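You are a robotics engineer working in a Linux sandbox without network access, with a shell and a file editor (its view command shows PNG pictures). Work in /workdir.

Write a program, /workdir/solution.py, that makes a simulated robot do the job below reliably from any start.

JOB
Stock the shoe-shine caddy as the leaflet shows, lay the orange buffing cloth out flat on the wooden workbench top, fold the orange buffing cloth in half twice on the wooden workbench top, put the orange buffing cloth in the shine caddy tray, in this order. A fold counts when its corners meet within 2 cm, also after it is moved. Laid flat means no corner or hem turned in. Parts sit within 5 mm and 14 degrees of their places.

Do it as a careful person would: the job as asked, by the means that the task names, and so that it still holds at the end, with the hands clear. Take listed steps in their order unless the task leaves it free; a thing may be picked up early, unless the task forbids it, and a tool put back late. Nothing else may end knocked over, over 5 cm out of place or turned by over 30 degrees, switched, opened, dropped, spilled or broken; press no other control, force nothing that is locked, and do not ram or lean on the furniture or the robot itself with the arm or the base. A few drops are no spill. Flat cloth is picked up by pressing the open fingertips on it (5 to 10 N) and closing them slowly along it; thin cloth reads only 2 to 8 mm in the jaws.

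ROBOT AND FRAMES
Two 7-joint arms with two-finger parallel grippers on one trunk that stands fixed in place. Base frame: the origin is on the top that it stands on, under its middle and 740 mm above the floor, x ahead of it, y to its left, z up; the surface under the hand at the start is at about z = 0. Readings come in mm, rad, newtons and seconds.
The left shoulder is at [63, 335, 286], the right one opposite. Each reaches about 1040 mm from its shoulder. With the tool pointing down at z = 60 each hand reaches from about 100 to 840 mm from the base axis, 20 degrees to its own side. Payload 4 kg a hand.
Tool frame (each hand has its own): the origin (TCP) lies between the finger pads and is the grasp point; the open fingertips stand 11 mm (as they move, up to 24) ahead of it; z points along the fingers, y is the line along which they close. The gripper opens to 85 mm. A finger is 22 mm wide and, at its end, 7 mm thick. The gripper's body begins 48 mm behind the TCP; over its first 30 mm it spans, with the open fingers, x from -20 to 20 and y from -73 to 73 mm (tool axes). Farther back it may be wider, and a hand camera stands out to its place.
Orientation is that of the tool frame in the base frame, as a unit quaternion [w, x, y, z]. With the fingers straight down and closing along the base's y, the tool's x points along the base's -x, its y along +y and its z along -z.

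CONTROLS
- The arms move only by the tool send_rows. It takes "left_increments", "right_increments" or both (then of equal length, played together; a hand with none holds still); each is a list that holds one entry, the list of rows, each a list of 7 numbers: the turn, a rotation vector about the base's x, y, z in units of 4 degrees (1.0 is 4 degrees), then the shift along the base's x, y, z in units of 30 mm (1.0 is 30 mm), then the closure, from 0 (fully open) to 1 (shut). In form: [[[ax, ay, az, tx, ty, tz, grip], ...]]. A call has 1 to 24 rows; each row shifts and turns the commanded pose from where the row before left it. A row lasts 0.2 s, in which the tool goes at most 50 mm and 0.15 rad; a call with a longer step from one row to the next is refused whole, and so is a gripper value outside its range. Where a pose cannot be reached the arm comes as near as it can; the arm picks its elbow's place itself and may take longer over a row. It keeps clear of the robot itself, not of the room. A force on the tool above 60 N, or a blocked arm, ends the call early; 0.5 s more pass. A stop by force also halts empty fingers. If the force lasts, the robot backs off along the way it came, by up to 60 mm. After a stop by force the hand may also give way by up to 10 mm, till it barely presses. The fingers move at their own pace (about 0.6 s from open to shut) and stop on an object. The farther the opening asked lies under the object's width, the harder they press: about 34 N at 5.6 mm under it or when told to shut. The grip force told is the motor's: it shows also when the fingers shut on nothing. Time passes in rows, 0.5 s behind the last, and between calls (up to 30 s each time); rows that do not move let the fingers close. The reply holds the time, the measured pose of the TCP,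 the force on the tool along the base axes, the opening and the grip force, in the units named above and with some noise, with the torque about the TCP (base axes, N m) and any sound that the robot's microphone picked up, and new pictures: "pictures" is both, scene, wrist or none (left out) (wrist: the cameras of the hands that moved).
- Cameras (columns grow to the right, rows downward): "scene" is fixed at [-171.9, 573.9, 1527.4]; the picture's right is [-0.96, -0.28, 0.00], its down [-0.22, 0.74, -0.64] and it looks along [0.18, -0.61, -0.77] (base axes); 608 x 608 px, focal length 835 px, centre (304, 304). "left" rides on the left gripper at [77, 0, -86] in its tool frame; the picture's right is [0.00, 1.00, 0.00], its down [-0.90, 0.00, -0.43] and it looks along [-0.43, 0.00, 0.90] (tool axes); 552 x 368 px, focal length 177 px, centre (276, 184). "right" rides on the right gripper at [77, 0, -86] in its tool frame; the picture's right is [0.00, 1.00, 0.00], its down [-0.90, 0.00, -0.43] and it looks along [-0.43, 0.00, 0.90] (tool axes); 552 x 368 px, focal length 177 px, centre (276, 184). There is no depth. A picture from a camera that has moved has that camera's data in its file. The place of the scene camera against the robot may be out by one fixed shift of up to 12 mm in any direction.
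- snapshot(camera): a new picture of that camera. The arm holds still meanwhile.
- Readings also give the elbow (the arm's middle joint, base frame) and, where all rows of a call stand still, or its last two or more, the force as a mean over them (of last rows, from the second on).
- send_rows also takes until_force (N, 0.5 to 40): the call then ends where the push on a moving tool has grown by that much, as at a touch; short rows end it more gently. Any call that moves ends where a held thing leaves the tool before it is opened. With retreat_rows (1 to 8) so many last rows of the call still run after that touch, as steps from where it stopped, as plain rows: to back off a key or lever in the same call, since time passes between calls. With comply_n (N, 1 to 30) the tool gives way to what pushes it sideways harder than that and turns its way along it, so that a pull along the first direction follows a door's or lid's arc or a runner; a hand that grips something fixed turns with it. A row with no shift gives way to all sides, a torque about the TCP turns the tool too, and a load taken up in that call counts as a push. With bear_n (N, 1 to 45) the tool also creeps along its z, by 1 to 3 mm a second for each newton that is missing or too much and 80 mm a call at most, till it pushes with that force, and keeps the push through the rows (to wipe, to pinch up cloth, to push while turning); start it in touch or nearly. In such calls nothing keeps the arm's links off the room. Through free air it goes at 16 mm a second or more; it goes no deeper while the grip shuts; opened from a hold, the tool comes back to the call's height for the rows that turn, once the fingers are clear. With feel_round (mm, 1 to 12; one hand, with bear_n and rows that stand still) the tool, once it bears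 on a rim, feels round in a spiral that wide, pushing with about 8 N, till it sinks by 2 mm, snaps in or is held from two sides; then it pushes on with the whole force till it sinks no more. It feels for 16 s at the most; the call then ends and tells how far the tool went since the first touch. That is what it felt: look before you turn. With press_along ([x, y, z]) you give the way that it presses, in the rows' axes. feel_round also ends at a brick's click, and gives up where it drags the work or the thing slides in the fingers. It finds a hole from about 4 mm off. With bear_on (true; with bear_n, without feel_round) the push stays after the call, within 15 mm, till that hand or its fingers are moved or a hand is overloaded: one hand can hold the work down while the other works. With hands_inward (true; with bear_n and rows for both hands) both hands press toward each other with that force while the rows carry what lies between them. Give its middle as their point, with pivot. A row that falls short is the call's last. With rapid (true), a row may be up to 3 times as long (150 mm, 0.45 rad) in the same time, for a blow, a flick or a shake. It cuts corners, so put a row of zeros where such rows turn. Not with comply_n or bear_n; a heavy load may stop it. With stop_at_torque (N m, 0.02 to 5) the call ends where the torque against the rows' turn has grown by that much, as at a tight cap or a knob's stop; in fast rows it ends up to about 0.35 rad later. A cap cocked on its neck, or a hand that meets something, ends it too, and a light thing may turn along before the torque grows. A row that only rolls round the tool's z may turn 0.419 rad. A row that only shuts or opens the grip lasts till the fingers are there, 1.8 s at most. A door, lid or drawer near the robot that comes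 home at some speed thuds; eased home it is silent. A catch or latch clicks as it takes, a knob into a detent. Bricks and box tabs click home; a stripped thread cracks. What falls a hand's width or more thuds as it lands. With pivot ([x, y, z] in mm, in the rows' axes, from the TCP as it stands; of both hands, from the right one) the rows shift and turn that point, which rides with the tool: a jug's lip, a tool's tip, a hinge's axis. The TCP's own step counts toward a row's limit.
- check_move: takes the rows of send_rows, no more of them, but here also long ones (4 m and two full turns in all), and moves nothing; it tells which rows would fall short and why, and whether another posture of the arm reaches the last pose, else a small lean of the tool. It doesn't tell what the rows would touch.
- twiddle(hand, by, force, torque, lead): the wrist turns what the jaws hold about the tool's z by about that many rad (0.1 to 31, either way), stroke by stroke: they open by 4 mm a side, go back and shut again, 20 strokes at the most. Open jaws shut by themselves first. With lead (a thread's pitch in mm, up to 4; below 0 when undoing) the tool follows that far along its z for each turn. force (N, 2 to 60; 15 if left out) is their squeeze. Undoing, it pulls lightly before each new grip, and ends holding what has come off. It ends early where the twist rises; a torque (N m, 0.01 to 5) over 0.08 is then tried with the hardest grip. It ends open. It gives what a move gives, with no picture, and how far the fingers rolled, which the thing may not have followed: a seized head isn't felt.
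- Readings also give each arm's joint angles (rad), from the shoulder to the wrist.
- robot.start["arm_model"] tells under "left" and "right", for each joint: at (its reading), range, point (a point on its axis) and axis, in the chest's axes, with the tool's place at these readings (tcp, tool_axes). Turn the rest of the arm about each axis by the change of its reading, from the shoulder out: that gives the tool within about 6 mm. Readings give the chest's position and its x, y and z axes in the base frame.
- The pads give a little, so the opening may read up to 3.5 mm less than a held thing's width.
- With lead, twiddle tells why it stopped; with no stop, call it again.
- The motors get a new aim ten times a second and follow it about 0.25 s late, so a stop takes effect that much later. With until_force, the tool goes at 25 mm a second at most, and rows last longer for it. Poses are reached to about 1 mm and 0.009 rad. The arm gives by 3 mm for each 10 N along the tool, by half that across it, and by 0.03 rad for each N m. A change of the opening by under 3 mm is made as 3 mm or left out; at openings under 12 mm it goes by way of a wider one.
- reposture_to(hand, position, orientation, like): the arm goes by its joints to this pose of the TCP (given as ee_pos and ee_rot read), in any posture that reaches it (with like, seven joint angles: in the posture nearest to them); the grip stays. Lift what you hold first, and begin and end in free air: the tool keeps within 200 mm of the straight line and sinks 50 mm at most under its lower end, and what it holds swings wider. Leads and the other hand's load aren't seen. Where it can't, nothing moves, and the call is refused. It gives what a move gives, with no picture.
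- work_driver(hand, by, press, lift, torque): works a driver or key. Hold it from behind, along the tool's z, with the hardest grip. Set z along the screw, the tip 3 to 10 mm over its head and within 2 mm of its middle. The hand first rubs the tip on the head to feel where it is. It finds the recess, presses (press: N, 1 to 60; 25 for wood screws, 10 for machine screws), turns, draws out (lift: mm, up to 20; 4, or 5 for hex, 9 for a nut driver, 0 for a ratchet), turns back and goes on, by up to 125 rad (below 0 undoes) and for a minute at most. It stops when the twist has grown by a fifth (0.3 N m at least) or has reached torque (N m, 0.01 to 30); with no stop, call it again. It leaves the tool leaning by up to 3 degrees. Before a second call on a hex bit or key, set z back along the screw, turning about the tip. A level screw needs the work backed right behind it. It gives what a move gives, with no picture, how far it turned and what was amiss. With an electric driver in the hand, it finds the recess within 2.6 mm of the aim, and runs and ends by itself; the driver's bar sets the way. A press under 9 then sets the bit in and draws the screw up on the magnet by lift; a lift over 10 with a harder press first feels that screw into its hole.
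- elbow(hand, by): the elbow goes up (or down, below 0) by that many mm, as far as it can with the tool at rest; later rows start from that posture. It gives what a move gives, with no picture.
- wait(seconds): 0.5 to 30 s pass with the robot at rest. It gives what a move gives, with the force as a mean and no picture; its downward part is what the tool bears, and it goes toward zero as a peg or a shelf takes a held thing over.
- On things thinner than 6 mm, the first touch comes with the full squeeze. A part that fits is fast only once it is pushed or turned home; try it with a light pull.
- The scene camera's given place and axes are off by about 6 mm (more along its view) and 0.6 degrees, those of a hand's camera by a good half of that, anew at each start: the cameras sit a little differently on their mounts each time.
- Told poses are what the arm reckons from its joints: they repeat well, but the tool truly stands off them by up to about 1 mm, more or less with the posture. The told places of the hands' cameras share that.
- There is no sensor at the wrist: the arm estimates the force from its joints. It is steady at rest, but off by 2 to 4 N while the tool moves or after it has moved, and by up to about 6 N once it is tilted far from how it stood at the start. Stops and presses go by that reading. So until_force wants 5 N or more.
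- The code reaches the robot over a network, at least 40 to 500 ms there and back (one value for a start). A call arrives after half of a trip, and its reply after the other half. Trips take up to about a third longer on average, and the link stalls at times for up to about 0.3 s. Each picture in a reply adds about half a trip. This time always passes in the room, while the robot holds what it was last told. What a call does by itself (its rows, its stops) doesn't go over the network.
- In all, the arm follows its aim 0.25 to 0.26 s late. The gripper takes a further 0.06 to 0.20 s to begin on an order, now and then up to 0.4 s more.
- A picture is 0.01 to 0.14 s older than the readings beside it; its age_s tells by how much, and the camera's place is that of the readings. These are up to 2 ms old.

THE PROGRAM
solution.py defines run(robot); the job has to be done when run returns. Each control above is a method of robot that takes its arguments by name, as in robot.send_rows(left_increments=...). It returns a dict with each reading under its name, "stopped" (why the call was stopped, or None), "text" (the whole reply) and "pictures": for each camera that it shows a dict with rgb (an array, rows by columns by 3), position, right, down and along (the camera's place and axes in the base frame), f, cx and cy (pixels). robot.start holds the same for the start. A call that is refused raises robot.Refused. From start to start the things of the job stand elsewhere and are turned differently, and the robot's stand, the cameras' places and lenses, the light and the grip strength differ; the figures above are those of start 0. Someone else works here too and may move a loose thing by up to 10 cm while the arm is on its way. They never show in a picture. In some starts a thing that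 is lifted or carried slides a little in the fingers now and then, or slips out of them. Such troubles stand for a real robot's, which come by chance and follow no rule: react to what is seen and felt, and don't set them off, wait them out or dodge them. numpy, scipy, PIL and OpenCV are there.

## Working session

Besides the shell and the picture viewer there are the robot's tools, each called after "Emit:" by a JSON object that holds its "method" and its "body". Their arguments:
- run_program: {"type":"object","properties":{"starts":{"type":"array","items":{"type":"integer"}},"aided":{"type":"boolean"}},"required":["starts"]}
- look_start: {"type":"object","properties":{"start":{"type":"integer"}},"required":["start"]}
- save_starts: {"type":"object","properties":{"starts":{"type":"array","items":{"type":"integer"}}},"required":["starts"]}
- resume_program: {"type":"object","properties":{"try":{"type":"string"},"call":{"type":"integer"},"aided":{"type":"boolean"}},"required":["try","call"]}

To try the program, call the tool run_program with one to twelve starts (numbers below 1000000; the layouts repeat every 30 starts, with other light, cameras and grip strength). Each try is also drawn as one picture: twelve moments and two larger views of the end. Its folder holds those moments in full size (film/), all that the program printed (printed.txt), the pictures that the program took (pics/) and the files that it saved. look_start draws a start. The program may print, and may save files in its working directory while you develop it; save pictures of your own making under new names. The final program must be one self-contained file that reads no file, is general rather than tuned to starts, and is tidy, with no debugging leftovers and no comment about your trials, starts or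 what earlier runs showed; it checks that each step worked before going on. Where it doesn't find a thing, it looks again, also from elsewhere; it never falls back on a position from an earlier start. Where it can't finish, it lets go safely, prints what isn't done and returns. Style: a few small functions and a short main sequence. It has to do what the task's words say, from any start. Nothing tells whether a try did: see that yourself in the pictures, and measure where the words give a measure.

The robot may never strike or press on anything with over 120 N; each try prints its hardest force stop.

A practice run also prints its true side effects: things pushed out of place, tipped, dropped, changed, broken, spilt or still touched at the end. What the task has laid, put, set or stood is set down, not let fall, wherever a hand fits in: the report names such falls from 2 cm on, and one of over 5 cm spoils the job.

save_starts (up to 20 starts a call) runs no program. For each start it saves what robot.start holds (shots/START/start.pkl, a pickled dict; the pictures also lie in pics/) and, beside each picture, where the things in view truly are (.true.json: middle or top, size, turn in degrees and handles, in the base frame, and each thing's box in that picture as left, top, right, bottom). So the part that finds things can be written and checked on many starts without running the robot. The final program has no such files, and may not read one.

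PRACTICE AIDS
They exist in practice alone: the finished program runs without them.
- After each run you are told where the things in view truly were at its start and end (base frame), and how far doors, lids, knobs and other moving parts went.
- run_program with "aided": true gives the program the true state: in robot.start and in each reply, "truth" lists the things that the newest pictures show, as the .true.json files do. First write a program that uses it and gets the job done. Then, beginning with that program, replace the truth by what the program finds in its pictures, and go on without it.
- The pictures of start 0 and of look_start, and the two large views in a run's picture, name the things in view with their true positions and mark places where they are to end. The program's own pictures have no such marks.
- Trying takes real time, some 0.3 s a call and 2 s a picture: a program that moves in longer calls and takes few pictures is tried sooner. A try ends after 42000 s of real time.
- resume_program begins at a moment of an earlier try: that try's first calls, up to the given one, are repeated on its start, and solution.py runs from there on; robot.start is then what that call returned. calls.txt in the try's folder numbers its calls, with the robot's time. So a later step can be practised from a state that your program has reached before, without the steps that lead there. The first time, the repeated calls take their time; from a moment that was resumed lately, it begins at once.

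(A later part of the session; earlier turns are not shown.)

```bash
cd /workdir/runs; for s in 8 33 34; do echo "=== $s"; sed -n '/^brink/,$p' 057_start$s/log.txt | grep -v "  wipe\|  carry" | cut -c1-200; done
```

```text
=== 8
brink [-370.0, -205.7, 0.0] [1.0]
1 d t696 share 0.24 | open 0.26 top 39 [69, 139, 63, 143] 
2 d t756 share 0.23 | open 0.26 top 59 [42, 199, 56, 170] 
3 d t810 share 0.35 | open 0.37 top 49 [109, 244, 87, 180] 
4 s t892 share 0.56 | open 0.58 top 27 [104, 262, 65, 314] 
5 s t972 share 0.92 sides [276, 300, 283, 311] blunt [7, 3, 5, 14] rag 9 | open 0.93 top 16 [283, 309, 277, 292] [10, 1, 1, 1]
6 w t1052 share 0.95 sides [313, 279, 304, 292] blunt [11, 5, 4, 3] rag 7 | open 0.96 top 16 [289, 314, 278, 304] [10, 1, 1, 1]
7 w t1091 share 0.95 sides [280, 304, 290, 313] blunt [5, 4, 2, 10] rag 7 | open 0.96 top 16 [289, 315, 278, 304] [10, 1, 1, 1]
8 t t1132 share 0.96 sides [293, 307, 290, 307] blunt [5, 7, 5, 7] rag 5 | open 0.97 top 11 [285, 311, 287, 307] [11, 1, 1, 1]
9 t t1180 share 0.97 sides [291, 308, 289, 312] blunt [5, 6, 4, 8] rag 5 | open 0.98 top 11 [286, 313, 288, 307] [11, 1, 1, 1]
10 f1 t1253 share 0.49 sides [317, 145, 310, 144] blunt [8, 9, 2, 2] rag 6 | open 0.52 top 12 [[-130, 157, 1], [-130, 152, 4], [-131, -159, 3], [-131, -159, 1]] spread [2, 5]
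11 slid t1275 share 0.49 sides [314, 144, 313, 145] blunt [7, 6, 2, 5] rag 5 | open 0.5 top 12 [[-200, 64, 1], [-205, 64, 4], [-514, 76, 3], [-514, 77, 1]] spread [2, 6]
12 slid t1313 share 0.47 sides [146, 302, 144, 304] blunt [11, 13, 8, 3] rag 9 | open 0.5 top 10 [[14, 69, -18], [16, 70, -9], [-290, 67, 3], [-290, 68, 1]] spread [2, 9]
  at grip [4, 0, 5] [[17, 73, -14], [15, 69, -5], [-290, 67, 3], [-290, 68, 1]] 308 2.4
  at f2 [-278, -1, 15] [[-298, 73, 17], [-299, 68, 12], [-290, 67, 3], [-291, 68, 1]] 18 2.4
13 f2 t1360 share 0.25 sides [149, 157, 149, 158] blunt [3, 2, 4, 9] rag 6 | open 0.26 top 20 [[-298, 73, 14], [-300, 68, 5], [-290, 67, 3], [-290, 68, 1]] spread 16
caddy 1379 [[-0.5, 0.5, 0.0], [-0.4, 0.5, 0.0]] 0.59 [-0.0, 0.9]
14 slid t1424 share 0.26 sides [153, 159, 149, 158] blunt [4, 10, 2, 3] rag 8 | open 0.27 top 21 [[-116, -3, 13], [-117, 3, 5], [-125, -2, 3], [-124, -2, 1]] spread 14
15 slid t1465 share 0.25 sides [149, 160, 150, 154] blunt [3, 9, 1, 4] rag 7 | open 0.26 top 20 [[28, -2, 11], [26, 4, 4], [18, -1, 1], [19, -1, -1]] spread 15
  at grip [4, -2, 5] [[28, 0, 10], [26, 5, 9], [18, -1, 7], [18, -1, 6]] 11 4.1
  at hang [-271, -41, 245] [[-262, -38, 267], [-262, -36, 265], [-264, -43, 258], [-263, -43, 258]] 11 4.1
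  at laid [0, 0, 47] [[17, 3, 64], [17, 4, 62], [11, -2, 56], [12, -3, 56]] 11 4.1
16 f3 t1520 share 0.24 sides [154, 146, 157, 143] blunt [3, 3, 4, 4] rag 3 | open 0.26 top 35 [[28, 2, 30], [29, 3, 24], [22, -1, 21], [25, -2, 19]] spread 12
leaflet 1526 seen (486, -701, -91) expected (486, -701, -91) true [489, -703] -91.0
leaflet 1562 seen (438, -335, -89) expected (433, -331, -90) true [441, -337] -88.0
leaflet 1596 seen (427, -292, -89) expected (427, -289, -89) true [430, -295] -88.0
The caddy is stocked, and the folded cloth lies in its tray.
end 1595.5
=== 33
brink [-370.0, -204.8, 0.0] [1.0]
1 d t512 share 0.39 | open 0.41 top 44 [86, 239, 111, 268] 
  ! 543.0 left hand short: row 1
2 s t580 share 0.42 | open 0.46 top 43 [104, 312, 151, 258] 
3 s t648 share 0.90 sides [300, 274, 303, 289] blunt [11, 6, 25, 8] rag 18 | open 0.91 top 24 [288, 280, 237, 309] [1, 1, 24, 1]
4 w t730 share 0.93 sides [308, 281, 300, 289] blunt [7, 3, 25, 7] rag 18 | open 0.93 top 16 [289, 302, 252, 308] [1, 1, 15, 1]
5 w t756 share 0.93 sides [309, 282, 301, 289] blunt [7, 4, 22, 7] rag 16 | open 0.94 top 15 [289, 303, 257, 309] [1, 1, 15, 1]
  ! 789.9 left hand short: row 1
6 s t820 share 0.94 sides [299, 293, 306, 282] blunt [2, 4, 7, 6] rag 4 | open 0.94 top 13 [286, 303, 289, 304] [7, 1, 13, 1]
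7 w t837 share 0.95 sides [306, 292, 304, 285] blunt [2, 3, 7, 6] rag 4 | open 0.95 top 13 [284, 308, 289, 304] [7, 1, 13, 1]
8 t t861 share 0.96 sides [305, 290, 314, 284] blunt [1, 3, 6, 4] rag 4 | open 0.98 top 13 [287, 309, 292, 313] [6, 1, 13, 1]
9 t t905 share 0.98 sides [310, 289, 313, 292] blunt [2, 2, 6, 3] rag 4 | open 0.99 top 13 [295, 313, 290, 313] [6, 2, 13, 1]
10 f1 t980 share 0.50 sides [296, 156, 293, 156] blunt [3, 4, 4, 1] rag 3 | open 0.51 top 15 [[-142, 146, 8], [-143, -149, 5], [-137, -152, 1], [-137, 146, 2]] spread [7, 8]
11 slid t998 share 0.49 sides [293, 157, 292, 155] blunt [4, 5, 4, 1] rag 3 | open 0.51 top 14 [[-202, 76, 8], [-495, 81, 4], [-497, 75, 1], [-203, 71, 2]] spread [7, 8]
12 slid t1030 share 0.47 sides [160, 288, 156, 264] blunt [6, 9, 5, 2] rag 7 | open 0.5 top 13 [[18, 86, 3], [-275, 65, 4], [-277, 59, 1], [14, 82, -7]] spread [7, 11]
13 slid t1064 share 0.46 sides [159, 279, 155, 261] blunt [5, 8, 4, 1] rag 6 | open 0.49 top 14 [[23, 79, -2], [-270, 68, 5], [-273, 63, 1], [17, 75, -11]] spread [7, 12]
  at grip [5, 0, 5] [[26, 75, 4], [-269, 68, 5], [-273, 63, 1], [25, 66, -3]] 299 2.9
  at f2 [-253, -10, 14] [[-282, 61, 10], [-271, 67, 3], [-273, 63, 1], [-278, 55, 20]] 22 2.5
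14 f2 t1102 share 0.25 sides [161, 147, 155, 147] blunt [1, 3, 5, 6] rag 4 | open 0.27 top 22 [[-282, 63, 5], [-270, 68, 2], [-273, 63, 1], [-280, 57, 12]] spread 18
caddy 1119 [[0.1, -0.6, 0.0], [0.5, -0.6, 0.0]] 0.65 [1.2, 0.4]
15 slid t1161 share 0.25 sides [155, 148, 160, 149] blunt [3, 3, 2, 3] rag 2 | open 0.27 top 21 [[-101, 5, 5], [-106, -5, 2], [-107, 1, 1], [-106, 7, 14]] spread 17
16 slid t1196 share 0.25 sides [151, 149, 163, 145] blunt [3, 4, 2, 5] rag 3 | open 0.27 top 21 [[32, -1, 4], [26, -11, -2], [25, -6, -5], [27, 0, 12]] spread 18
  at grip [3, -1, 5] [[31, -1, 10], [26, -11, 8], [24, -6, 7], [28, 0, 10]] 11 4.0
  at hang [-270, -40, 245] [[-259, -39, 272], [-261, -52, 267], [-261, -47, 265], [-262, -36, 268]] 16 4.0
  at laid [0, -1, 46] [[22, 0, 65], [17, -13, 61], [17, -8, 59], [17, 3, 63]] 16 4.0
17 f3 t1249 share 0.24 sides [142, 156, 149, 155] blunt [3, 4, 3, 6] rag 3 | open 0.26 top 37 [[35, -1, 25], [31, -9, 20], [32, -7, 19], [27, -1, 30]] spread 13
leaflet 1254 seen (493, -696, -95) expected (486, -699, -92) true [488, -701] -91.0
leaflet 1284 seen (464, -411, -80) expected (441, -396, -90) true [465, -413] -80.0
leaflet 1331 seen (455, -396, -83) expected (441, -396, -80) true [452, -400] -80.0
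The caddy is stocked, and the folded cloth lies in its tray.
end 1330.9
=== 34
brink [-370.0, -205.2, 0.0] [1.0]
1 d t653 share 0.21 | open 0.24 top 63 [154, 116, 58, 47] 
2 d t722 share 0.37 | open 0.4 top 39 [179, 136, 214, 94] 
3 s t799 share 0.59 | open 0.61 top 23 [135, 147, 273, 209] 
4 s t872 share 0.77 | open 0.8 top 27 [193, 266, 283, 196] 
  ! 907.8 left hand short: row 1
5 s t941 share 0.88 sides [307, 282, 287, 276] blunt [16, 17, 1, 7] rag 13 | open 0.9 top 19 [275, 289, 271, 284] [7, 1, 5, 1]
  ! refused reposture_to it found no way there; nothing moved
6 w t1011 share 0.92 sides [301, 289, 302, 281] blunt [15, 9, 4, 6] rag 11 | open 0.93 top 10 [279, 294, 286, 295] [8, 1, 6, 1]
7 w t1046 share 0.92 sides [300, 290, 302, 281] blunt [15, 9, 3, 6] rag 13 | open 0.94 top 11 [278, 294, 286, 295] [8, 1, 5, 1]
  ! 1078.9 left hand short: row 1
8 s t1120 share 0.91 sides [307, 276, 307, 275] blunt [5, 9, 9, 8] rag 8 | open 0.92 top 17 [276, 311, 266, 299] [7, 5, 7, 1]
9 w t1166 share 0.95 sides [305, 288, 313, 285] blunt [5, 9, 5, 7] rag 7 | open 0.98 top 12 [283, 311, 279, 312] [6, 5, 7, 1]
10 t t1213 share 0.96 sides [291, 312, 284, 309] blunt [4, 5, 4, 3] rag 4 | open 0.98 top 10 [288, 313, 288, 311] [6, 5, 2, 1]
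11 t t1254 share 0.96 sides [289, 311, 288, 308] blunt [4, 5, 2, 4] rag 4 | open 0.98 top 10 [289, 315, 288, 311] [6, 4, 2, 1]
12 f1 t1326 share 0.49 sides [316, 145, 314, 142] blunt [6, 5, 0, 2] rag 5 | open 0.51 top 19 [[-126, 160, 1], [-130, 155, 8], [-126, -159, 19], [-122, -154, 12]] spread [9, 9]
  ! 1343.1 stopped in row 3 (right hand): the held thing left the tool; the commanded pose is now the measured one
13 slid t1350 share 0.47 sides [303, 144, 311, 143] blunt [5, 5, 3, 3] rag 4 | open 0.5 top 18 [[-204, 62, 1], [-207, 66, 8], [-510, 72, 18], [-506, 68, 13]] spread [8, 9]
14 slid t1390 share 0.46 sides [148, 304, 142, 285] blunt [6, 11, 4, 1] rag 7 | open 0.5 top 18 [[21, 65, -10], [22, 68, 2], [-285, 59, 18], [-281, 55, 12]] spread [8, 12]
  at grip [3, -5, 4] [[27, 60, 0], [23, 66, 7], [-285, 59, 18], [-281, 55, 12]] 313 2.9
  at f2 [-270, -8, 15] [[-292, 55, 31], [-288, 61, 12], [-290, 60, 12], [-285, 58, 9]] 23 2.9
15 f2 t1432 share 0.25 sides [149, 157, 144, 160] blunt [4, 4, 3, 5] rag 3 | open 0.26 top 18 [[-295, 57, 16], [-288, 64, 7], [-290, 62, 6], [-286, 59, 4]] spread 15
caddy 1452 [[-0.5, -0.9, 0.0], [-0.1, -0.9, 0.0]] 0.67 [-0.6, -0.1]
16 slid t1499 share 0.25 sides [149, 160, 148, 157] blunt [3, 6, 3, 4] rag 4 | open 0.27 top 17 [[-106, 6, 14], [-104, -1, 6], [-106, 1, 4], [-110, 0, 2]] spread 14
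17 slid t1542 share 0.25 sides [146, 162, 149, 153] blunt [4, 6, 3, 4] rag 4 | open 0.27 top 17 [[28, 4, 12], [29, -3, 2], [27, -1, 1], [23, -1, -1]] spread 15
  at grip [4, -2, 4] [[28, 4, 10], [30, -1, 10], [26, -1, 8], [22, -1, 7]] 9 4.0
  at hang [-270, -40, 245] [[-262, -30, 267], [-260, -39, 270], [-261, -40, 266], [-261, -41, 263]] 11 4.0
  at laid [1, 0, 46] [[18, 8, 64], [20, -1, 65], [18, -1, 62], [16, -1, 59]] 11 4.0
18 f3 t1603 share 0.24 sides [152, 146, 156, 140] blunt [1, 4, 5, 4] rag 3 | open 0.26 top 34 [[27, 6, 34], [32, 1, 27], [31, 1, 25], [29, -1, 23]] spread 13
leaflet 1609 seen (456, -686, -98) expected (455, -686, -97) true [458, -687] -97.0
  ! 1626.0 stopped in row 3 (right hand): the held thing left the tool; the commanded pose is now the measured one
leaflet 1643 seen (462, -652, -97) expected (486, -371, -102) true [463, -652] -97.0
leaflet 1684 seen (491, -379, -100) expected (486, -371, -102) true [494, -380] -100.0
The caddy is stocked, and the folded cloth lies in its tray.
end 1684.0
```

```bash
cd /workdir/runs; for s in 27 30 31 ; do echo "=== $s"; sed -n '/^brink/,$p' 057_start$s/log.txt | grep -v "  wipe\|  carry\|hand short" | cut -c1-170; done
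```

```text
=== 27
brink [-370.0, -206.0, 0.0] [1.0]
1 d t545 share 0.35 | open 0.38 top 47 [119, 246, 70, 213] 
2 s t620 share 0.38 | open 0.42 top 40 [149, 291, 107, 282] 
3 s t691 share 0.40 | open 0.43 top 29 [211, 295, 206, 238] 
4 s t758 share 0.63 | open 0.66 top 37 [194, 287, 142, 278] 
5 s t833 share 0.63 | open 0.65 top 29 [194, 290, 155, 272] 
6 s t906 share 0.69 | open 0.71 top 33 [210, 264, 191, 281] 
7 s t980 share 0.79 | open 0.8 top 29 [264, 231, 149, 257] 
  ! refused reposture_to it found no way there; nothing moved
8 w t1076 share 0.78 | open 0.79 top 28 [267, 221, 161, 255] 
9 s t1154 share 0.75 | open 0.77 top 28 [261, 249, 151, 247] 
10 w t1254 share 0.51 | open 0.53 top 46 [248, 207, 135, 86] 
11 s t1331 share 0.46 | open 0.49 top 33 [231, 297, 221, 227] 
12 s t1391 share 0.84 sides [274, 311, 253, 289] blunt [12, 9, 16, 6] rag 16 | open 0.86 top 21 [274, 261, 256, 297] [7, 5, 1, 12]
13 w t1460 share 0.85 sides [275, 307, 258, 289] blunt [12, 6, 16, 6] rag 17 | open 0.86 top 20 [275, 263, 258, 306] [7, 8, 1, 10]
  ! 1492.2 stopped in row 10 (right hand): the held thing left the tool; the commanded pose is now the measured one
14 s t1528 share 0.40 | open 0.43 top 26 [210, 232, 222, 281] 
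15 s t1592 share 0.77 | open 0.78 top 24 [230, 299, 245, 272] 
16 w t1668 share 0.84 sides [255, 307, 260, 300] blunt [9, 1, 11, 1] rag 7 | open 0.86 top 21 [226, 307, 270, 289] [1, 13, 1, 10]
17 w t1698 share 0.39 | open 0.42 top 59 [230, 266, 84, 164] 
  ! 1726.4 stopped in row 14 (left hand): the held thing left the tool; the commanded pose is now the measured one
18 sx t1748 share 0.36 | open 0.4 top 36 [186, 185, 99, 278] 
19 s t1816 share 0.81 sides [285, 264, 309, 247] blunt [1, 19, 4, 10] rag 18 | open 0.83 top 21 [216, 307, 248, 286] [1, 1, 1, 9]
20 w t1871 share 0.82 sides [291, 262, 307, 252] blunt [1, 15, 4, 5] rag 16 | open 0.84 top 22 [227, 310, 249, 288] [1, 1, 1, 9]
21 w t1872 share 0.82 sides [291, 262, 307, 252] blunt [2, 15, 4, 5] rag 16 | open 0.84 top 22 [227, 310, 249, 288] [1, 1, 1, 9]
22 Fx t1897 share 0.78 | open 0.8 top 21 [225, 294, 258, 290] 
23 w t1950 share 0.80 | open 0.82 top 21 [230, 291, 261, 290] 
24 w t1952 share 0.80 | open 0.82 top 21 [230, 291, 261, 290] 
25 s t2022 share 0.86 sides [265, 283, 275, 312] blunt [16, 7, 7, 8] rag 13 | open 0.88 top 17 [271, 292, 268, 300] [5, 1, 1, 17]
26 w t2089 share 0.88 sides [261, 286, 281, 312] blunt [9, 4, 2, 7] rag 16 | open 0.89 top 15 [284, 293, 274, 305] [5, 1, 1, 15]
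27 s t2160 share 0.88 sides [265, 308, 278, 298] blunt [18, 4, 9, 4] rag 12 | open 0.9 top 20 [275, 315, 264, 281] [7, 1, 1, 9]
28 w t2223 share 0.92 sides [278, 308, 278, 306] blunt [17, 1, 9, 3] rag 13 | open 0.94 top 12 [277, 316, 278, 291] [7, 1, 1, 9]
29 w t2224 share 0.92 sides [279, 309, 278, 306] blunt [17, 1, 9, 3] rag 13 | open 0.94 top 12 [277, 316, 278, 291] [7, 1, 1, 9]
30 F t2279 share 0.77 | open 0.79 top 23 [261, 226, 282, 183] 
TIME
end 2303.1
=== 30
brink [-370.0, -205.3, 0.0] [1.0]
1 d t639 share 0.31 | open 0.33 top 49 [166, 234, 85, 173] 
  ! 682.0 stopped in row 14 (right hand): the held thing left the tool; the commanded pose is now the measured one
2 s t716 share 0.34 | open 0.37 top 46 [138, 260, 76, 194] 
3 s t790 share 0.45 | open 0.48 top 36 [196, 250, 176, 272] 
4 s t853 share 0.62 | open 0.67 top 35 [278, 162, 172, 273] 
5 s t920 share 0.90 sides [286, 299, 286, 291] blunt [27, 7, 6, 10] rag 19 | open 0.92 top 16 [269, 305, 250, 271] [3, 5, 1, 5]
6 w t995 share 0.93 sides [286, 307, 291, 298] blunt [30, 7, 6, 7] rag 21 | open 0.96 top 14 [280, 314, 248, 272] [3, 3, 1, 7]
7 w t1019 share 0.94 sides [289, 307, 289, 299] blunt [29, 8, 4, 6] rag 21 | open 0.96 top 14 [280, 314, 250, 272] [3, 3, 1, 5]
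8 sx t1066 share 0.88 sides [256, 287, 300, 310] blunt [32, 7, 7, 8] rag 23 | open 0.89 top 22 [293, 303, 232, 274] [3, 3, 19, 5]
9 w t1130 share 0.19 | open 0.21 top 61 [97, 155, 99, 48] 
10 d t1188 share 0.31 | open 0.33 top 42 [46, 146, 26, 194] 
11 s t1260 share 0.27 | open 0.3 top 49 [36, 227, 21, 281] 
12 d t1314 share 0.35 | open 0.38 top 36 [31, 245, 29, 285] 
13 s t1376 share 0.60 | open 0.63 top 25 [37, 270, 233, 292] 
14 s t1445 share 0.77 | open 0.79 top 30 [281, 309, 213, 293] 
  ! 1462.0 stopped in row 3 (right hand): the held thing left the tool; the commanded pose is now the measured one
15 w t1506 share 0.82 sides [246, 299, 252, 311] blunt [7, 6, 7, 8] rag 14 | open 0.85 top 24 [237, 307, 251, 299] [24, 1, 1, 11]
  ! 1559.7 stopped in row 1 (left hand): the held thing left the tool; the commanded pose is now the measured one
16 s t1577 share 0.80 | open 0.82 top 35 [245, 298, 218, 287] 
17 w t1646 share 0.81 sides [310, 253, 306, 244] blunt [12, 5, 19, 7] rag 17 | open 0.85 top 28 [280, 300, 221, 302] [24, 1, 2, 6]
  ! 1660.7 stopped in row 3 (right hand): the held thing left the tool; the commanded pose is now the measured one
18 w t1668 share 0.81 sides [284, 251, 308, 258] blunt [1, 3, 4, 10] rag 11 | open 0.84 top 24 [240, 305, 233, 297] [24, 1, 1, 4]
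19 F t1733 share 0.68 | open 0.69 top 31 [140, 308, 179, 285] 
20 s t1807 share 0.90 sides [297, 264, 314, 283] blunt [6, 1, 4, 8] rag 8 | open 0.91 top 16 [282, 294, 284, 313] [6, 5, 6, 7]
21 w t1868 share 0.95 sides [278, 313, 290, 305] blunt [1, 3, 8, 6] rag 7 | open 0.97 top 12 [285, 309, 291, 312] [7, 2, 4, 7]
22 t t1907 share 0.95 sides [286, 309, 290, 304] blunt [5, 3, 8, 5] rag 8 | open 0.97 top 14 [289, 308, 289, 309] [7, 1, 5, 7]
23 s t1993 share 0.93 sides [278, 307, 284, 310] blunt [4, 7, 5, 6] rag 4 | open 0.94 top 12 [277, 313, 284, 299] [5, 1, 5, 12]
24 w t2022 share 0.93 sides [279, 306, 283, 309] blunt [6, 5, 5, 6] rag 4 | open 0.94 top 12 [280, 313, 284, 299] [5, 1, 5, 12]
25 t t2046 share 0.67 | open 0.68 top 20 [286, 209, 288, 215] 
  ! 2070.9 stopped in row 2 (left hand): the held thing left the tool; the commanded pose is now the measured one
26 sx t2084 share 0.64 | open 0.66 top 13 [290, 221, 279, 211] 
27 s t2160 share 0.69 | open 0.72 top 22 [188, 278, 291, 247] 
28 w t2222 share 0.71 | open 0.73 top 23 [185, 287, 293, 247] 
29 w t2249 share 0.71 | open 0.73 top 23 [186, 287, 293, 247] 
  ! 2277.7 stopped in row 23 (left hand): the held thing left the tool; the commanded pose is now the measured one
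30 sx t2297 share 0.29 | open 0.32 top 38 [84, 25, 214, 294] 
TIME
end 2307.8
=== 31
brink [-366.0, -205.0, 0.0] [1.0]
1 d t595 share 0.23 | open 0.26 top 54 [161, 45, 170, 41] 
2 d t652 share 0.29 | open 0.32 top 27 [200, 185, 162, 218] 
  ! 673.9 stopped in row 4 (left hand): the held thing left the tool; the commanded pose is now the measured one
3 s t727 share 0.72 | open 0.75 top 21 [284, 135, 291, 301] 
4 s t793 share 0.93 sides [311, 284, 302, 279] blunt [15, 7, 8, 3] rag 11 | open 0.94 top 17 [269, 296, 280, 306] [14, 1, 11, 2]
5 w t832 share 0.93 sides [311, 285, 301, 278] blunt [15, 9, 8, 2] rag 11 | open 0.94 top 17 [269, 295, 281, 306] [14, 1, 11, 2]
  ! 867.3 stopped in row 2 (right hand): the held thing left the tool; the commanded pose is now the measured one
6 sx t891 share 0.90 sides [315, 288, 294, 261] blunt [16, 9, 3, 2] rag 11 | open 0.91 top 23 [266, 297, 289, 290] [23, 1, 10, 9]
7 w t957 share 0.93 sides [310, 288, 301, 276] blunt [14, 9, 2, 1] rag 9 | open 0.95 top 13 [271, 295, 291, 300] [7, 1, 10, 3]
8 w t997 share 0.92 sides [308, 288, 302, 275] blunt [14, 9, 2, 2] rag 10 | open 0.94 top 13 [270, 293, 291, 300] [7, 1, 10, 3]
9 s t1076 share 0.90 sides [279, 300, 270, 312] blunt [8, 4, 4, 16] rag 11 | open 0.92 top 16 [271, 299, 274, 302] [13, 1, 6, 3]
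10 w t1122 share 0.92 sides [279, 305, 277, 310] blunt [8, 2, 5, 14] rag 11 | open 0.94 top 13 [273, 299, 277, 303] [6, 1, 6, 2]
11 w t1124 share 0.92 sides [279, 306, 277, 310] blunt [8, 2, 5, 15] rag 11 | open 0.94 top 13 [273, 299, 277, 303] [6, 1, 6, 2]
12 F t1193 share 0.80 | open 0.81 top 26 [280, 182, 278, 236] 
13 w t1261 share 0.79 | open 0.81 top 19 [285, 180, 288, 284] 
  ! 1293.8 stopped in row 2 (right hand): the held thing left the tool; the commanded pose is now the measured one
14 sx t1314 share 0.78 | open 0.79 top 16 [276, 180, 288, 259] 
15 w t1374 share 0.79 | open 0.81 top 16 [282, 181, 288, 255] 
16 s t1449 share 0.80 | open 0.81 top 16 [291, 194, 257, 261] 
17 w t1495 share 0.79 | open 0.81 top 16 [291, 188, 258, 259] 
18 F t1564 share 0.61 | open 0.62 top 38 [181, 193, 153, 266] 
19 s t1639 share 0.64 | open 0.67 top 59 [175, 235, 207, 250] 
20 w t1687 share 0.65 | open 0.67 top 59 [175, 236, 207, 253] 
21 s t1772 share 0.69 | open 0.72 top 28 [180, 296, 254, 234] 
22 w t1816 share 0.71 | open 0.73 top 21 [179, 307, 261, 238] 
23 s t1896 share 0.31 | open 0.33 top 41 [178, 251, 131, 71] 
24 s t1969 share 0.48 | open 0.51 top 29 [254, 288, 123, 233] 
25 s t2037 share 0.77 | open 0.79 top 31 [243, 301, 174, 299] 
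26 w t2080 share 0.79 | open 0.8 top 15 [234, 307, 174, 303] 
27 s t2151 share 0.93 sides [279, 309, 278, 311] blunt [7, 2, 8, 5] rag 6 | open 0.94 top 16 [276, 308, 282, 300] [1, 15, 9, 2]
28 w t2177 share 0.94 sides [277, 308, 286, 312] blunt [7, 1, 5, 7] rag 5 | open 0.95 top 16 [276, 308, 285, 304] [1, 15, 9, 3]
29 t t2216 share 0.95 sides [291, 307, 287, 307] blunt [7, 5, 4, 5] rag 5 | open 0.97 top 15 [283, 304, 286, 305] [2, 15, 9, 3]
30 t t2259 share 0.96 sides [286, 314, 290, 306] blunt [7, 2, 6, 3] rag 4 | open 0.99 top 15 [283, 303, 289, 311] [1, 15, 9, 3]
TIME
end 2306.4
```

```bash
cd /workdir/runs; for s in 32 40 42 ; do echo "=== $s"; sed -n '/^brink/,$p' 057_start$s/log.txt | grep -v "  wipe\|  carry\|hand short" | cut -c1-170; done
```

```text
=== 32
brink [-242.0, -204.9, 0.0] [1.0]
1 d t540 share 0.34 | open 0.37 top 57 [157, 257, 104, 200] 
2 s t609 share 0.54 | open 0.56 top 35 [133, 314, 185, 257] 
3 s t678 share 0.93 sides [310, 273, 309, 287] blunt [4, 5, 2, 6] rag 5 | open 0.95 top 16 [279, 303, 289, 312] [1, 1, 3, 11]
4 w t703 share 0.95 sides [309, 283, 311, 286] blunt [2, 5, 2, 5] rag 5 | open 0.96 top 16 [284, 308, 288, 311] [1, 3, 4, 11]
5 t t744 share 0.96 sides [309, 294, 311, 281] blunt [3, 5, 2, 3] rag 4 | open 0.98 top 16 [294, 309, 285, 312] [1, 5, 4, 11]
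6 t t775 share 0.97 sides [310, 289, 308, 291] blunt [6, 3, 1, 1] rag 5 | open 0.98 top 13 [292, 309, 290, 314] [1, 5, 3, 7]
  ! refused reposture_to it found no way there; nothing moved
  ! 826.5 the left upper arm leant on something, up to 94 N
  ! 826.5 stopped in row 18 (left hand): the arm was blocked (upper arm on something outside); the commanded pose is now the measured one
  ! 829.8 the left upper arm leant on something, up to 63 N
the cloth did not stay in hand for its first fold: beginning again with the cloth
7 s t917 share 0.50 | open 0.52 top 14 [290, 34, 286, 36] 
8 s t979 share 0.93 sides [295, 288, 285, 306] blunt [10, 1, 1, 8] rag 11 | open 0.94 top 14 [289, 299, 290, 294] [7, 2, 2, 8]
9 w t1004 share 0.92 sides [295, 289, 285, 305] blunt [10, 1, 1, 9] rag 11 | open 0.94 top 15 [290, 299, 290, 294] [6, 2, 2, 8]
10 t t1047 share 0.96 sides [295, 314, 286, 301] blunt [8, 2, 6, 6] rag 10 | open 0.98 top 12 [289, 296, 289, 316] [4, 2, 2, 9]
11 t t1090 share 0.97 sides [294, 310, 285, 311] blunt [6, 2, 3, 1] rag 4 | open 0.98 top 9 [289, 313, 290, 315] [4, 3, 1, 9]
12 f1 t1153 share 0.50 sides [142, 317, 148, 316] blunt [2, 4, 5, 7] rag 5 | open 0.51 top 15 [[-129, -159, 5], [-128, -154, 1], [-129, 160, 2], [-131, 156, 9]] spread [6
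  ! 1173.5 stopped in row 3 (right hand): the held thing left the tool; the commanded pose is now the measured one
13 slid t1182 share 0.48 sides [147, 300, 148, 313] blunt [6, 3, 2, 9] rag 6 | open 0.5 top 15 [[-297, 76, 6], [-292, 75, 1], [8, 70, 2], [6, 73, 8]] spread [7, 7]
14 slid t1206 share 0.48 sides [147, 299, 148, 313] blunt [6, 3, 3, 10] rag 6 | open 0.5 top 14 [[-287, 76, 6], [-282, 75, 1], [18, 71, -6], [17, 73, 7]] spread [7, 13]
  at grip [4, 0, 4] [[-287, 76, 6], [-282, 75, 1], [19, 71, -1], [17, 73, 8]] 306 2.6
  at f2 [-280, 2, 15] [[-289, 75, 6], [-284, 74, 1], [-294, 72, 15], [-235, 12, 3]] 85 2.6
15 f2 t1243 share 0.25 sides [151, 157, 145, 159] blunt [3, 5, 4, 3] rag 3 | open 0.26 top 17 [[-289, 75, 5], [-284, 74, 1], [-290, 74, 6], [-235, 12, 3]] spread 83
caddy 1260 [[-0.2, 0.2, 0.0], [-0.1, 0.3, 0.0]] 0.71 [0.2, 1.6]
16 slid t1300 share 0.24 sides [156, 146, 152, 149] blunt [4, 4, 3, 3] rag 3 | open 0.26 top 19 [[-232, 100, 5], [-233, 96, 1], [-230, 99, 6], [-258, 21, 3]] spread 83
17 slid t1323 share 0.24 sides [155, 147, 148, 149] blunt [5, 3, 3, 2] rag 4 | open 0.26 top 20 [[-161, 14, 6], [-163, 13, 1], [-159, 10, 5], [-242, 5, 3]] spread 83
18 slid t1347 share 0.24 sides [144, 151, 150, 154] blunt [4, 4, 4, 6] rag 4 | open 0.26 top 18 [[27, 4, 3], [22, 3, -7], [27, -1, 2], [-56, 6, 3]] spread 84
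19 slid t1374 share 0.24 sides [144, 152, 149, 155] blunt [4, 4, 3, 5] rag 3 | open 0.26 top 17 [[28, 4, 3], [23, 4, -8], [28, -1, 2], [-55, 7, 3]] spread 83
  at grip [4, 3, 4] [[27, 4, 8], [24, 4, 6], [29, -1, 9], [-55, 7, 3]] 84 3.2
  at hang [-270, -40, 246] [[-262, -37, 266], [-262, -40, 264], [-262, -40, 267], [-289, -39, 179]] 92 3.2
  at laid [0, -1, 48] [[16, 2, 62], [16, 4, 61], [17, -9, 64], [-84, 3, 38]] 105 3.2
20 f3 t1445 share 0.14 sides [111, 140, 108, 132] blunt [11, 13, 8, 11] rag 12 | open 0.17 top 66 [[22, 15, 41], [19, -2, 26], [19, 6, 48], [-89, 9, 32]] spread 112
the cloth does not lie neatly in the tray: beginning again with the cloth
21 d t1529 share 0.18 | open 0.21 top 45 [35, 42, 47, 41] 
22 d t1590 share 0.20 | open 0.22 top 41 [58, 34, 78, 48] 
23 d t1649 share 0.18 | open 0.21 top 42 [33, 43, 56, 29] 
24 d t1712 share 0.17 | open 0.19 top 44 [43, 38, 57, 30] 
25 d t1774 share 0.17 | open 0.21 top 44 [24, 53, 65, 17] 
26 d t1839 share 0.15 | open 0.17 top 44 [19, 53, 65, 10] 
27 d t1906 share 0.16 | open 0.19 top 49 [35, 77, 80, 14] 
28 d t1962 share 0.20 | open 0.21 top 44 [28, 75, 82, 17] 
29 d t2027 share 0.18 | open 0.2 top 42 [36, 40, 72, 9] 
30 d t2090 share 0.21 | open 0.23 top 44 [60, 38, 70, 34] 
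31 d t2149 share 0.19 | open 0.22 top 46 [61, 39, 72, 36] 
32 d t2210 share 0.30 | open 0.33 top 41 [83, 149, 29, 213] 
33 s t2286 share 0.27 | open 0.3 top 33 [60, 272, 46, 285] 
TIME
end 2304.3
=== 40
brink [-370.0, -206.9, 0.0] [1.0]
1 d t541 share 0.27 | open 0.3 top 47 [205, 155, 66, 83] 
2 d t596 share 0.47 | open 0.49 top 42 [252, 202, 126, 141] 
3 s t655 share 0.66 | open 0.69 top 32 [229, 227, 233, 213] 
4 w t725 share 0.71 | open 0.74 top 18 [251, 245, 234, 214] 
  ! 758.9 stopped in row 5 (right hand): the held thing left the tool; the commanded pose is now the measured one
5 s t792 share 0.29 | open 0.33 top 46 [111, 228, 224, 139] 
6 s t865 share 0.30 | open 0.34 top 28 [133, 237, 221, 149] 
7 s t942 share 0.27 | open 0.31 top 29 [121, 233, 218, 136] 
8 d t989 share 0.23 | open 0.27 top 60 [57, 211, 217, 52] 
9 d t1042 share 0.24 | open 0.29 top 47 [144, 258, 244, 142] 
10 d t1109 share 0.35 | open 0.4 top 45 [232, 197, 141, 234] 
11 s t1168 share 0.68 | open 0.71 top 30 [230, 226, 235, 230] 
12 w t1248 share 0.77 | open 0.8 top 28 [274, 250, 242, 249] 
13 w t1271 share 0.78 | open 0.8 top 28 [280, 255, 242, 249] 
14 s t1342 share 0.82 sides [232, 290, 307, 291] blunt [11, 1, 14, 20] rag 14 | open 0.85 top 28 [286, 248, 231, 273] [1, 20, 1, 1]
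15 w t1422 share 0.91 sides [250, 311, 301, 307] blunt [7, 3, 7, 21] rag 15 | open 0.93 top 21 [286, 259, 246, 304] [3, 21, 1, 4]
16 w t1424 share 0.91 sides [249, 311, 302, 307] blunt [9, 3, 6, 20] rag 14 | open 0.93 top 21 [286, 259, 246, 304] [3, 21, 1, 4]
17 s t1490 share 0.90 sides [313, 255, 297, 293] blunt [21, 5, 2, 6] rag 15 | open 0.92 top 27 [285, 282, 248, 298] [4, 18, 1, 8]
18 w t1548 share 0.91 sides [312, 258, 303, 298] blunt [16, 12, 2, 7] rag 11 | open 0.93 top 24 [292, 267, 265, 302] [2, 20, 1, 7]
19 w t1604 share 0.93 sides [311, 279, 303, 287] blunt [12, 7, 1, 5] rag 9 | open 0.95 top 19 [291, 286, 286, 302] [2, 19, 11, 7]
20 t t1606 share 0.94 sides [311, 279, 303, 288] blunt [12, 7, 1, 5] rag 10 | open 0.95 top 19 [291, 286, 286, 302] [2, 19, 11, 7]
21 F t1665 share 0.81 sides [264, 281, 243, 320] blunt [3, 10, 14, 13] rag 11 | open 0.82 top 32 [200, 257, 237, 314] [4, 32, 23, 3]
22 w t1727 share 0.84 sides [267, 300, 248, 311] blunt [4, 7, 5, 6] rag 8 | open 0.85 top 29 [234, 287, 246, 310] [5, 29, 26, 3]
23 s t1816 share 0.88 sides [278, 313, 253, 302] blunt [2, 7, 7, 2] rag 15 | open 0.9 top 20 [268, 310, 281, 305] [4, 1, 1, 1]
24 w t1862 share 0.93 sides [290, 311, 266, 309] blunt [4, 7, 7, 1] rag 8 | open 0.95 top 14 [280, 310, 290, 308] [5, 1, 1, 1]
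25 t t1899 share 0.96 sides [286, 311, 284, 310] blunt [2, 7, 4, 1] rag 5 | open 0.96 top 15 [292, 310, 290, 310] [4, 1, 1, 1]
26 t t1934 share 0.95 sides [308, 282, 311, 284] blunt [3, 2, 5, 3] rag 4 | open 0.96 top 14 [288, 311, 288, 311] [4, 1, 1, 1]
27 sx t1974 share 0.88 sides [263, 284, 283, 317] blunt [4, 3, 1, 7] rag 6 | open 0.91 top 17 [288, 285, 268, 316] [2, 1, 1, 1]
28 w t2012 share 0.90 sides [268, 288, 283, 315] blunt [4, 6, 1, 7] rag 13 | open 0.93 top 14 [289, 306, 272, 316] [2, 1, 1, 1]
29 t t2054 share 0.94 sides [282, 309, 281, 310] blunt [3, 4, 2, 2] rag 4 | open 0.97 top 11 [289, 312, 285, 315] [5, 1, 1, 1]
30 t t2090 share 0.94 sides [310, 280, 307, 286] blunt [5, 2, 2, 1] rag 3 | open 0.96 top 10 [291, 312, 285, 312] [3, 1, 1, 1]
31 F t2155 share 0.86 sides [312, 257, 306, 262] blunt [4, 5, 2, 11] rag 8 | open 0.87 top 32 [229, 306, 254, 294] [32, 17, 13, 26]
32 w t2191 share 0.92 sides [313, 273, 305, 295] blunt [5, 4, 45, 5] rag 33 | open 0.92 top 20 [291, 304, 204, 267] [7, 17, 13, 9]
33 s t2260 share 0.93 sides [277, 315, 284, 303] blunt [4, 5, 6, 10] rag 8 | open 0.95 top 19 [288, 288, 274, 315] [10, 15, 19, 8]
34 w t2276 share 0.94 sides [277, 314, 284, 304] blunt [5, 4, 5, 9] rag 8 | open 0.95 top 16 [288, 294, 279, 315] [10, 15, 16, 8]
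TIME
end 2303.1
=== 42
brink [-242.0, -204.8, 0.0] [1.0]
1 d t531 share 0.43 | open 0.46 top 45 [43, 234, 111, 308] 
2 s t598 share 0.91 sides [310, 274, 309, 274] blunt [9, 6, 2, 5] rag 7 | open 0.93 top 14 [278, 315, 284, 301] [3, 2, 1, 1]
3 w t652 share 0.92 sides [310, 275, 310, 278] blunt [8, 4, 2, 5] rag 7 | open 0.94 top 14 [280, 315, 286, 303] [3, 2, 1, 1]
4 t t694 share 0.97 sides [311, 293, 311, 284] blunt [7, 3, 4, 4] rag 6 | open 0.99 top 5 [295, 317, 292, 308] [3, 1, 1, 1]
5 t t739 share 0.97 sides [310, 289, 309, 291] blunt [5, 3, 3, 4] rag 4 | open 1.0 top 7 [294, 314, 296, 309] [3, 1, 1, 1]
6 f1 t807 share 0.50 sides [156, 296, 158, 292] blunt [2, 5, 5, 2] rag 3 | open 0.5 top 13 [[-143, 149, 6], [-143, -147, 3], [-139, -148, 2], [-139, 148, 2]] spread [5, 5
  ! 829.0 stopped in row 3 (right hand): the held thing left the tool; the commanded pose is now the measured one
7 slid t835 share 0.49 sides [155, 289, 156, 290] blunt [5, 3, 3, 1] rag 3 | open 0.51 top 11 [[3, 71, 6], [-289, 69, 3], [-291, 64, 2], [3, 68, 3]] spread [4, 5]
  ! 849.7 stopped in row 3 (right hand): the held thing left the tool; the commanded pose is now the measured one
8 slid t856 share 0.45 sides [156, 267, 156, 263] blunt [3, 5, 3, 2] rag 3 | open 0.49 top 11 [[23, 77, -16], [-263, 78, 3], [-264, 74, 2], [21, 73, -20]] spread [5, 6]
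  at grip [3, -1, 5] [[26, 54, -26], [-249, 79, 4], [-259, 72, 2], [26, 68, -20]] 287 2.3
  at f2 [-251, -5, 15] [[-266, 55, 44], [-284, 70, 3], [-281, 70, 1], [-106, 116, 1]] 183 2.0
9 f2 t885 share 0.32 sides [180, 230, 157, 138] blunt [3, 5, 7, 2] rag 22 | open 0.34 top 32 [[-290, 58, 7], [-283, 71, 3], [-281, 70, 1], [-101, 115, 1]] spread 197
the corners of the second fold do not meet: beginning again with the cloth
10 s t959 share 0.23 | open 0.26 top 50 [86, 40, 224, 229] 
11 d t1015 share 0.32 | open 0.37 top 38 [180, 240, 196, 185] 
12 s t1080 share 0.66 | open 0.69 top 23 [108, 298, 188, 283] 
13 s t1154 share 0.88 sides [307, 278, 311, 258] blunt [16, 11, 4, 8] rag 13 | open 0.9 top 18 [282, 313, 230, 277] [4, 3, 1, 1]
14 w t1208 share 0.96 sides [310, 289, 311, 287] blunt [21, 6, 4, 6] rag 15 | open 0.98 top 9 [291, 311, 254, 287] [5, 3, 1, 1]
15 w t1237 share 0.96 sides [309, 289, 312, 287] blunt [20, 6, 3, 7] rag 14 | open 0.98 top 9 [290, 312, 260, 283] [5, 3, 1, 1]
16 s t1319 share 0.29 | open 0.32 top 31 [274, 93, 121, 199] 
17 s t1380 share 0.43 | open 0.46 top 29 [290, 45, 92, 264] 
18 s t1449 share 0.42 | open 0.44 top 38 [273, 156, 93, 268] 
19 sx t1500 share 0.42 | open 0.44 top 21 [266, 177, 113, 260] 
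  ! 1527.3 stopped in row 2 (right hand): the held thing left the tool; the commanded pose is now the measured one
20 sx t1551 share 0.41 | open 0.44 top 24 [268, 183, 122, 259] 
21 s t1624 share 0.72 | open 0.75 top 30 [208, 205, 257, 221] 
22 s t1691 share 0.84 sides [287, 304, 285, 257] blunt [5, 32, 13, 9] rag 23 | open 0.86 top 23 [253, 265, 247, 235] [3, 1, 6, 1]
  ! refused reposture_to it found no way there; nothing moved
  ! 1711.2 right hand would fall short: row 2 (row 2: the arm would meet the other arm; short by 233.0 mm and 0.733 rad; another posture of the arm reaches the last pose)
23 w t1765 share 0.27 | open 0.31 top 66 [155, 105, 87, 97] 
24 d t1825 share 0.35 | open 0.39 top 36 [233, 216, 232, 202] 
25 s t1884 share 0.59 | open 0.62 top 37 [229, 195, 246, 201] 
26 s t1955 share 0.69 | open 0.72 top 28 [247, 178, 256, 271] 
27 s t2031 share 0.68 | open 0.7 top 27 [220, 205, 132, 273] 
28 s t2101 share 0.69 | open 0.71 top 35 [241, 238, 236, 238] 
  ! 2128.5 stopped in row 2 (right hand): the held thing left the tool; the commanded pose is now the measured one
29 sx t2145 share 0.65 | open 0.69 top 34 [230, 208, 248, 257] 
30 s t2221 share 0.76 | open 0.78 top 34 [255, 265, 227, 243] 
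  ! refused reposture_to it found no way there; nothing moved
31 w t2288 share 0.84 sides [278, 272, 288, 292] blunt [34, 10, 15, 2] rag 22 | open 0.87 top 29 [257, 270, 245, 272] [9, 1, 9, 1]
TIME
end 2306.5
```

```bash
cd /workdir/runs
show(){ awk -v a=$2 -v b=$3 '{ if ($1=="#") { if (on) print } else { on = ($2>=a && $2<=b); if (on) print } }' 057_start$1/moves.txt | sed 's/ q\[[^]]*\]//g' | cut -c1-210; }; show 27 1668 1698; echo; show 30 1066 1130; echo; show 30 2022 2046
```

```text
634 1675.8 swing<get_ready repo   r[582.6, -327.8, 334.4] F[-1, 0, -2] g72.0
635 1675.8 can_move<get_ready chec  
636 1678.8 press_on<wipe send   r[581.3, -328.9, 29.0] F[-3, -1, 0] g0.0
637 1680.3 press_on<wipe send {'bear_n': 6}  r[582.4, -328.6, 25.1] F[-2, -2, 7] g0.0
638 1684.2 stroke<wipe send {'bear_n': 6}  r[610.2, -353.0, 13.2] F[-3, -3, 4] g73.6
639 1685.8 wipe<wipe_corner send   r[609.9, -352.3, 40.9] F[0, -2, 0] g72.0
640 1685.8 look<note snap {'camera': 'right'} 
#   wipe r 3 [27, 24, 10] [-14, 29, 23] gap 72.0
641 1688.5 rise<wipe send   r[609.5, -353.2, 310.2] F[-2, 0, 0] g71.2
642 1695.8 swing<look_down repo   r[435.2, -250.6, 439.5] F[-1, -2, -1] g71.5
643 1695.8 look<look_down snap {'camera': 'right'} 

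442 1066.4 swing<look_down repo   r[427.5, -220.6, 438.9] F[2, 0, -1] g36.4
443 1066.4 look<look_down snap {'camera': 'right'} 
# 8 sx t1066 share 0.88 sides [256, 287, 300, 310] blunt [32, 7, 7, 8] rag 23 | open 0.89 top 22 [293, 303, 232, 274] [3, 3, 19, 5]
444 1070.1 swing<stand_by repo   r[289.5, -480.5, 389.7] F[0, 0, 0] g36.4
445 1078.8 swing<get_ready repo   l[346.7, -152.5, 333.9] F[1, 0, 0] g36.4
446 1078.8 can_move<get_ready chec  
447 1081.8 press_on<wipe send   l[345.9, -151.3, 29.2] F[0, 0, 2] g0.0
448 1083.4 press_on<wipe send {'bear_n': 6}  l[346.2, -151.6, 25.3] F[-1, 0, 2] g0.0
449 1087.0 stroke<wipe send {'bear_n': 6}  l[320.5, -119.0, 13.8] F[0, -1, 1] g83.7
450 1088.9 wipe<wipe_corner send   l[320.9, -118.6, 43.4] F[0, -2, 2] g83.2
451 1088.9 look<note snap {'camera': 'left'} 
#   wipe l 3 [54, 8, 5] [18, -2, 13] gap 83.2
452 1091.5 rise<wipe send   l[320.2, -118.6, 311.8] F[0, -2, 2] g82.3
453 1099.0 swing<get_ready repo   r[356.8, -302.0, 334.0] F[1, 0, -2] g36.4
454 1107.7 swing<stand_by repo   l[337.0, 170.2, 429.6] F[-1, -1, 2] g82.3
455 1107.7 can_move<get_ready chec  
456 1110.8 press_on<wipe send   r[355.0, -303.0, 29.7] F[1, 0, -1] g0.0
457 1112.3 press_on<wipe send {'bear_n': 6}  r[355.4, -303.2, 24.2] F[-1, -2, 9] g0.0
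458 1115.7 stroke<wipe send {'bear_n': 6}  r[329.4, -326.2, 16.6] F[1, 2, 6] g73.9
459 1117.1 wipe<wipe_corner send   r[327.8, -327.6, 44.6] F[1, -2, -3] g72.8
460 1117.1 look<note snap {'camera': 'right'} 
#   wipe r 1 [115, 58, 1] [115, 58, 1] gap 72.8
461 1119.7 rise<wipe send   r[327.4, -327.4, 309.1] F[1, -1, -2] g72.8
462 1127.1 swing<look_down repo   r[431.2, -217.5, 438.9] F[0, 0, -3] g72.8
463 1127.1 look<look_down snap {'camera': 'right'} 
464 1129.5 swing<look_down repo   r[283.4, -202.9, 438.9] F[0, 0, -2] g72.8
465 1129.5 look<look_down snap {'camera': 'right'} 
# 9 w t1130 share 0.19 | open 0.21 top 61 [97, 155, 99, 48] 

770 2025.2 swing<get_ready repo   r[573.8, -273.8, 330.9] F[-2, -1, 1] g72.0
771 2029.4 swing<get_ready repo   l[345.9, -245.8, 333.2] F[0, -1, 1] g56.3
772 2029.4 can_move<get_ready chec  
773 2032.5 press_on<tug send   l[346.8, -250.4, 29.8] F[-2, 0, 2] g0.0 r[577.2, -264.5, 30.4] F[-2, -2, 0] g0.0
774 2034.1 press_on<tug send {'bear_n': 6}  l[347.0, -250.8, 25.4] F[0, 0, 4] g0.0 r[578.4, -264.4, 25.7] F[-1, -1, 6] g0.0
775 2036.1 tug<smooth send {'bear_n': 5}  l[335.2, -248.5, 25.4] F[3, -1, 4] g0.0 r[591.6, -264.9, 25.7] F[-8, -2, 6] g0.0
776 2037.7 tug<smooth send   l[331.3, -248.9, 53.8] F[0, -1, 1] g0.0 r[593.1, -265.5, 52.8] F[-2, 1, -2] g0.0
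777 2040.3 rise<tug send   l[330.1, -248.8, 309.4] F[0, -2, 1] g0.0 r[592.8, -265.4, 309.5] F[-2, 0, 0] g0.0
778 2044.3 swing<stand_by repo   l[336.4, 169.8, 430.4] F[0, 0, 2] g0.0
```

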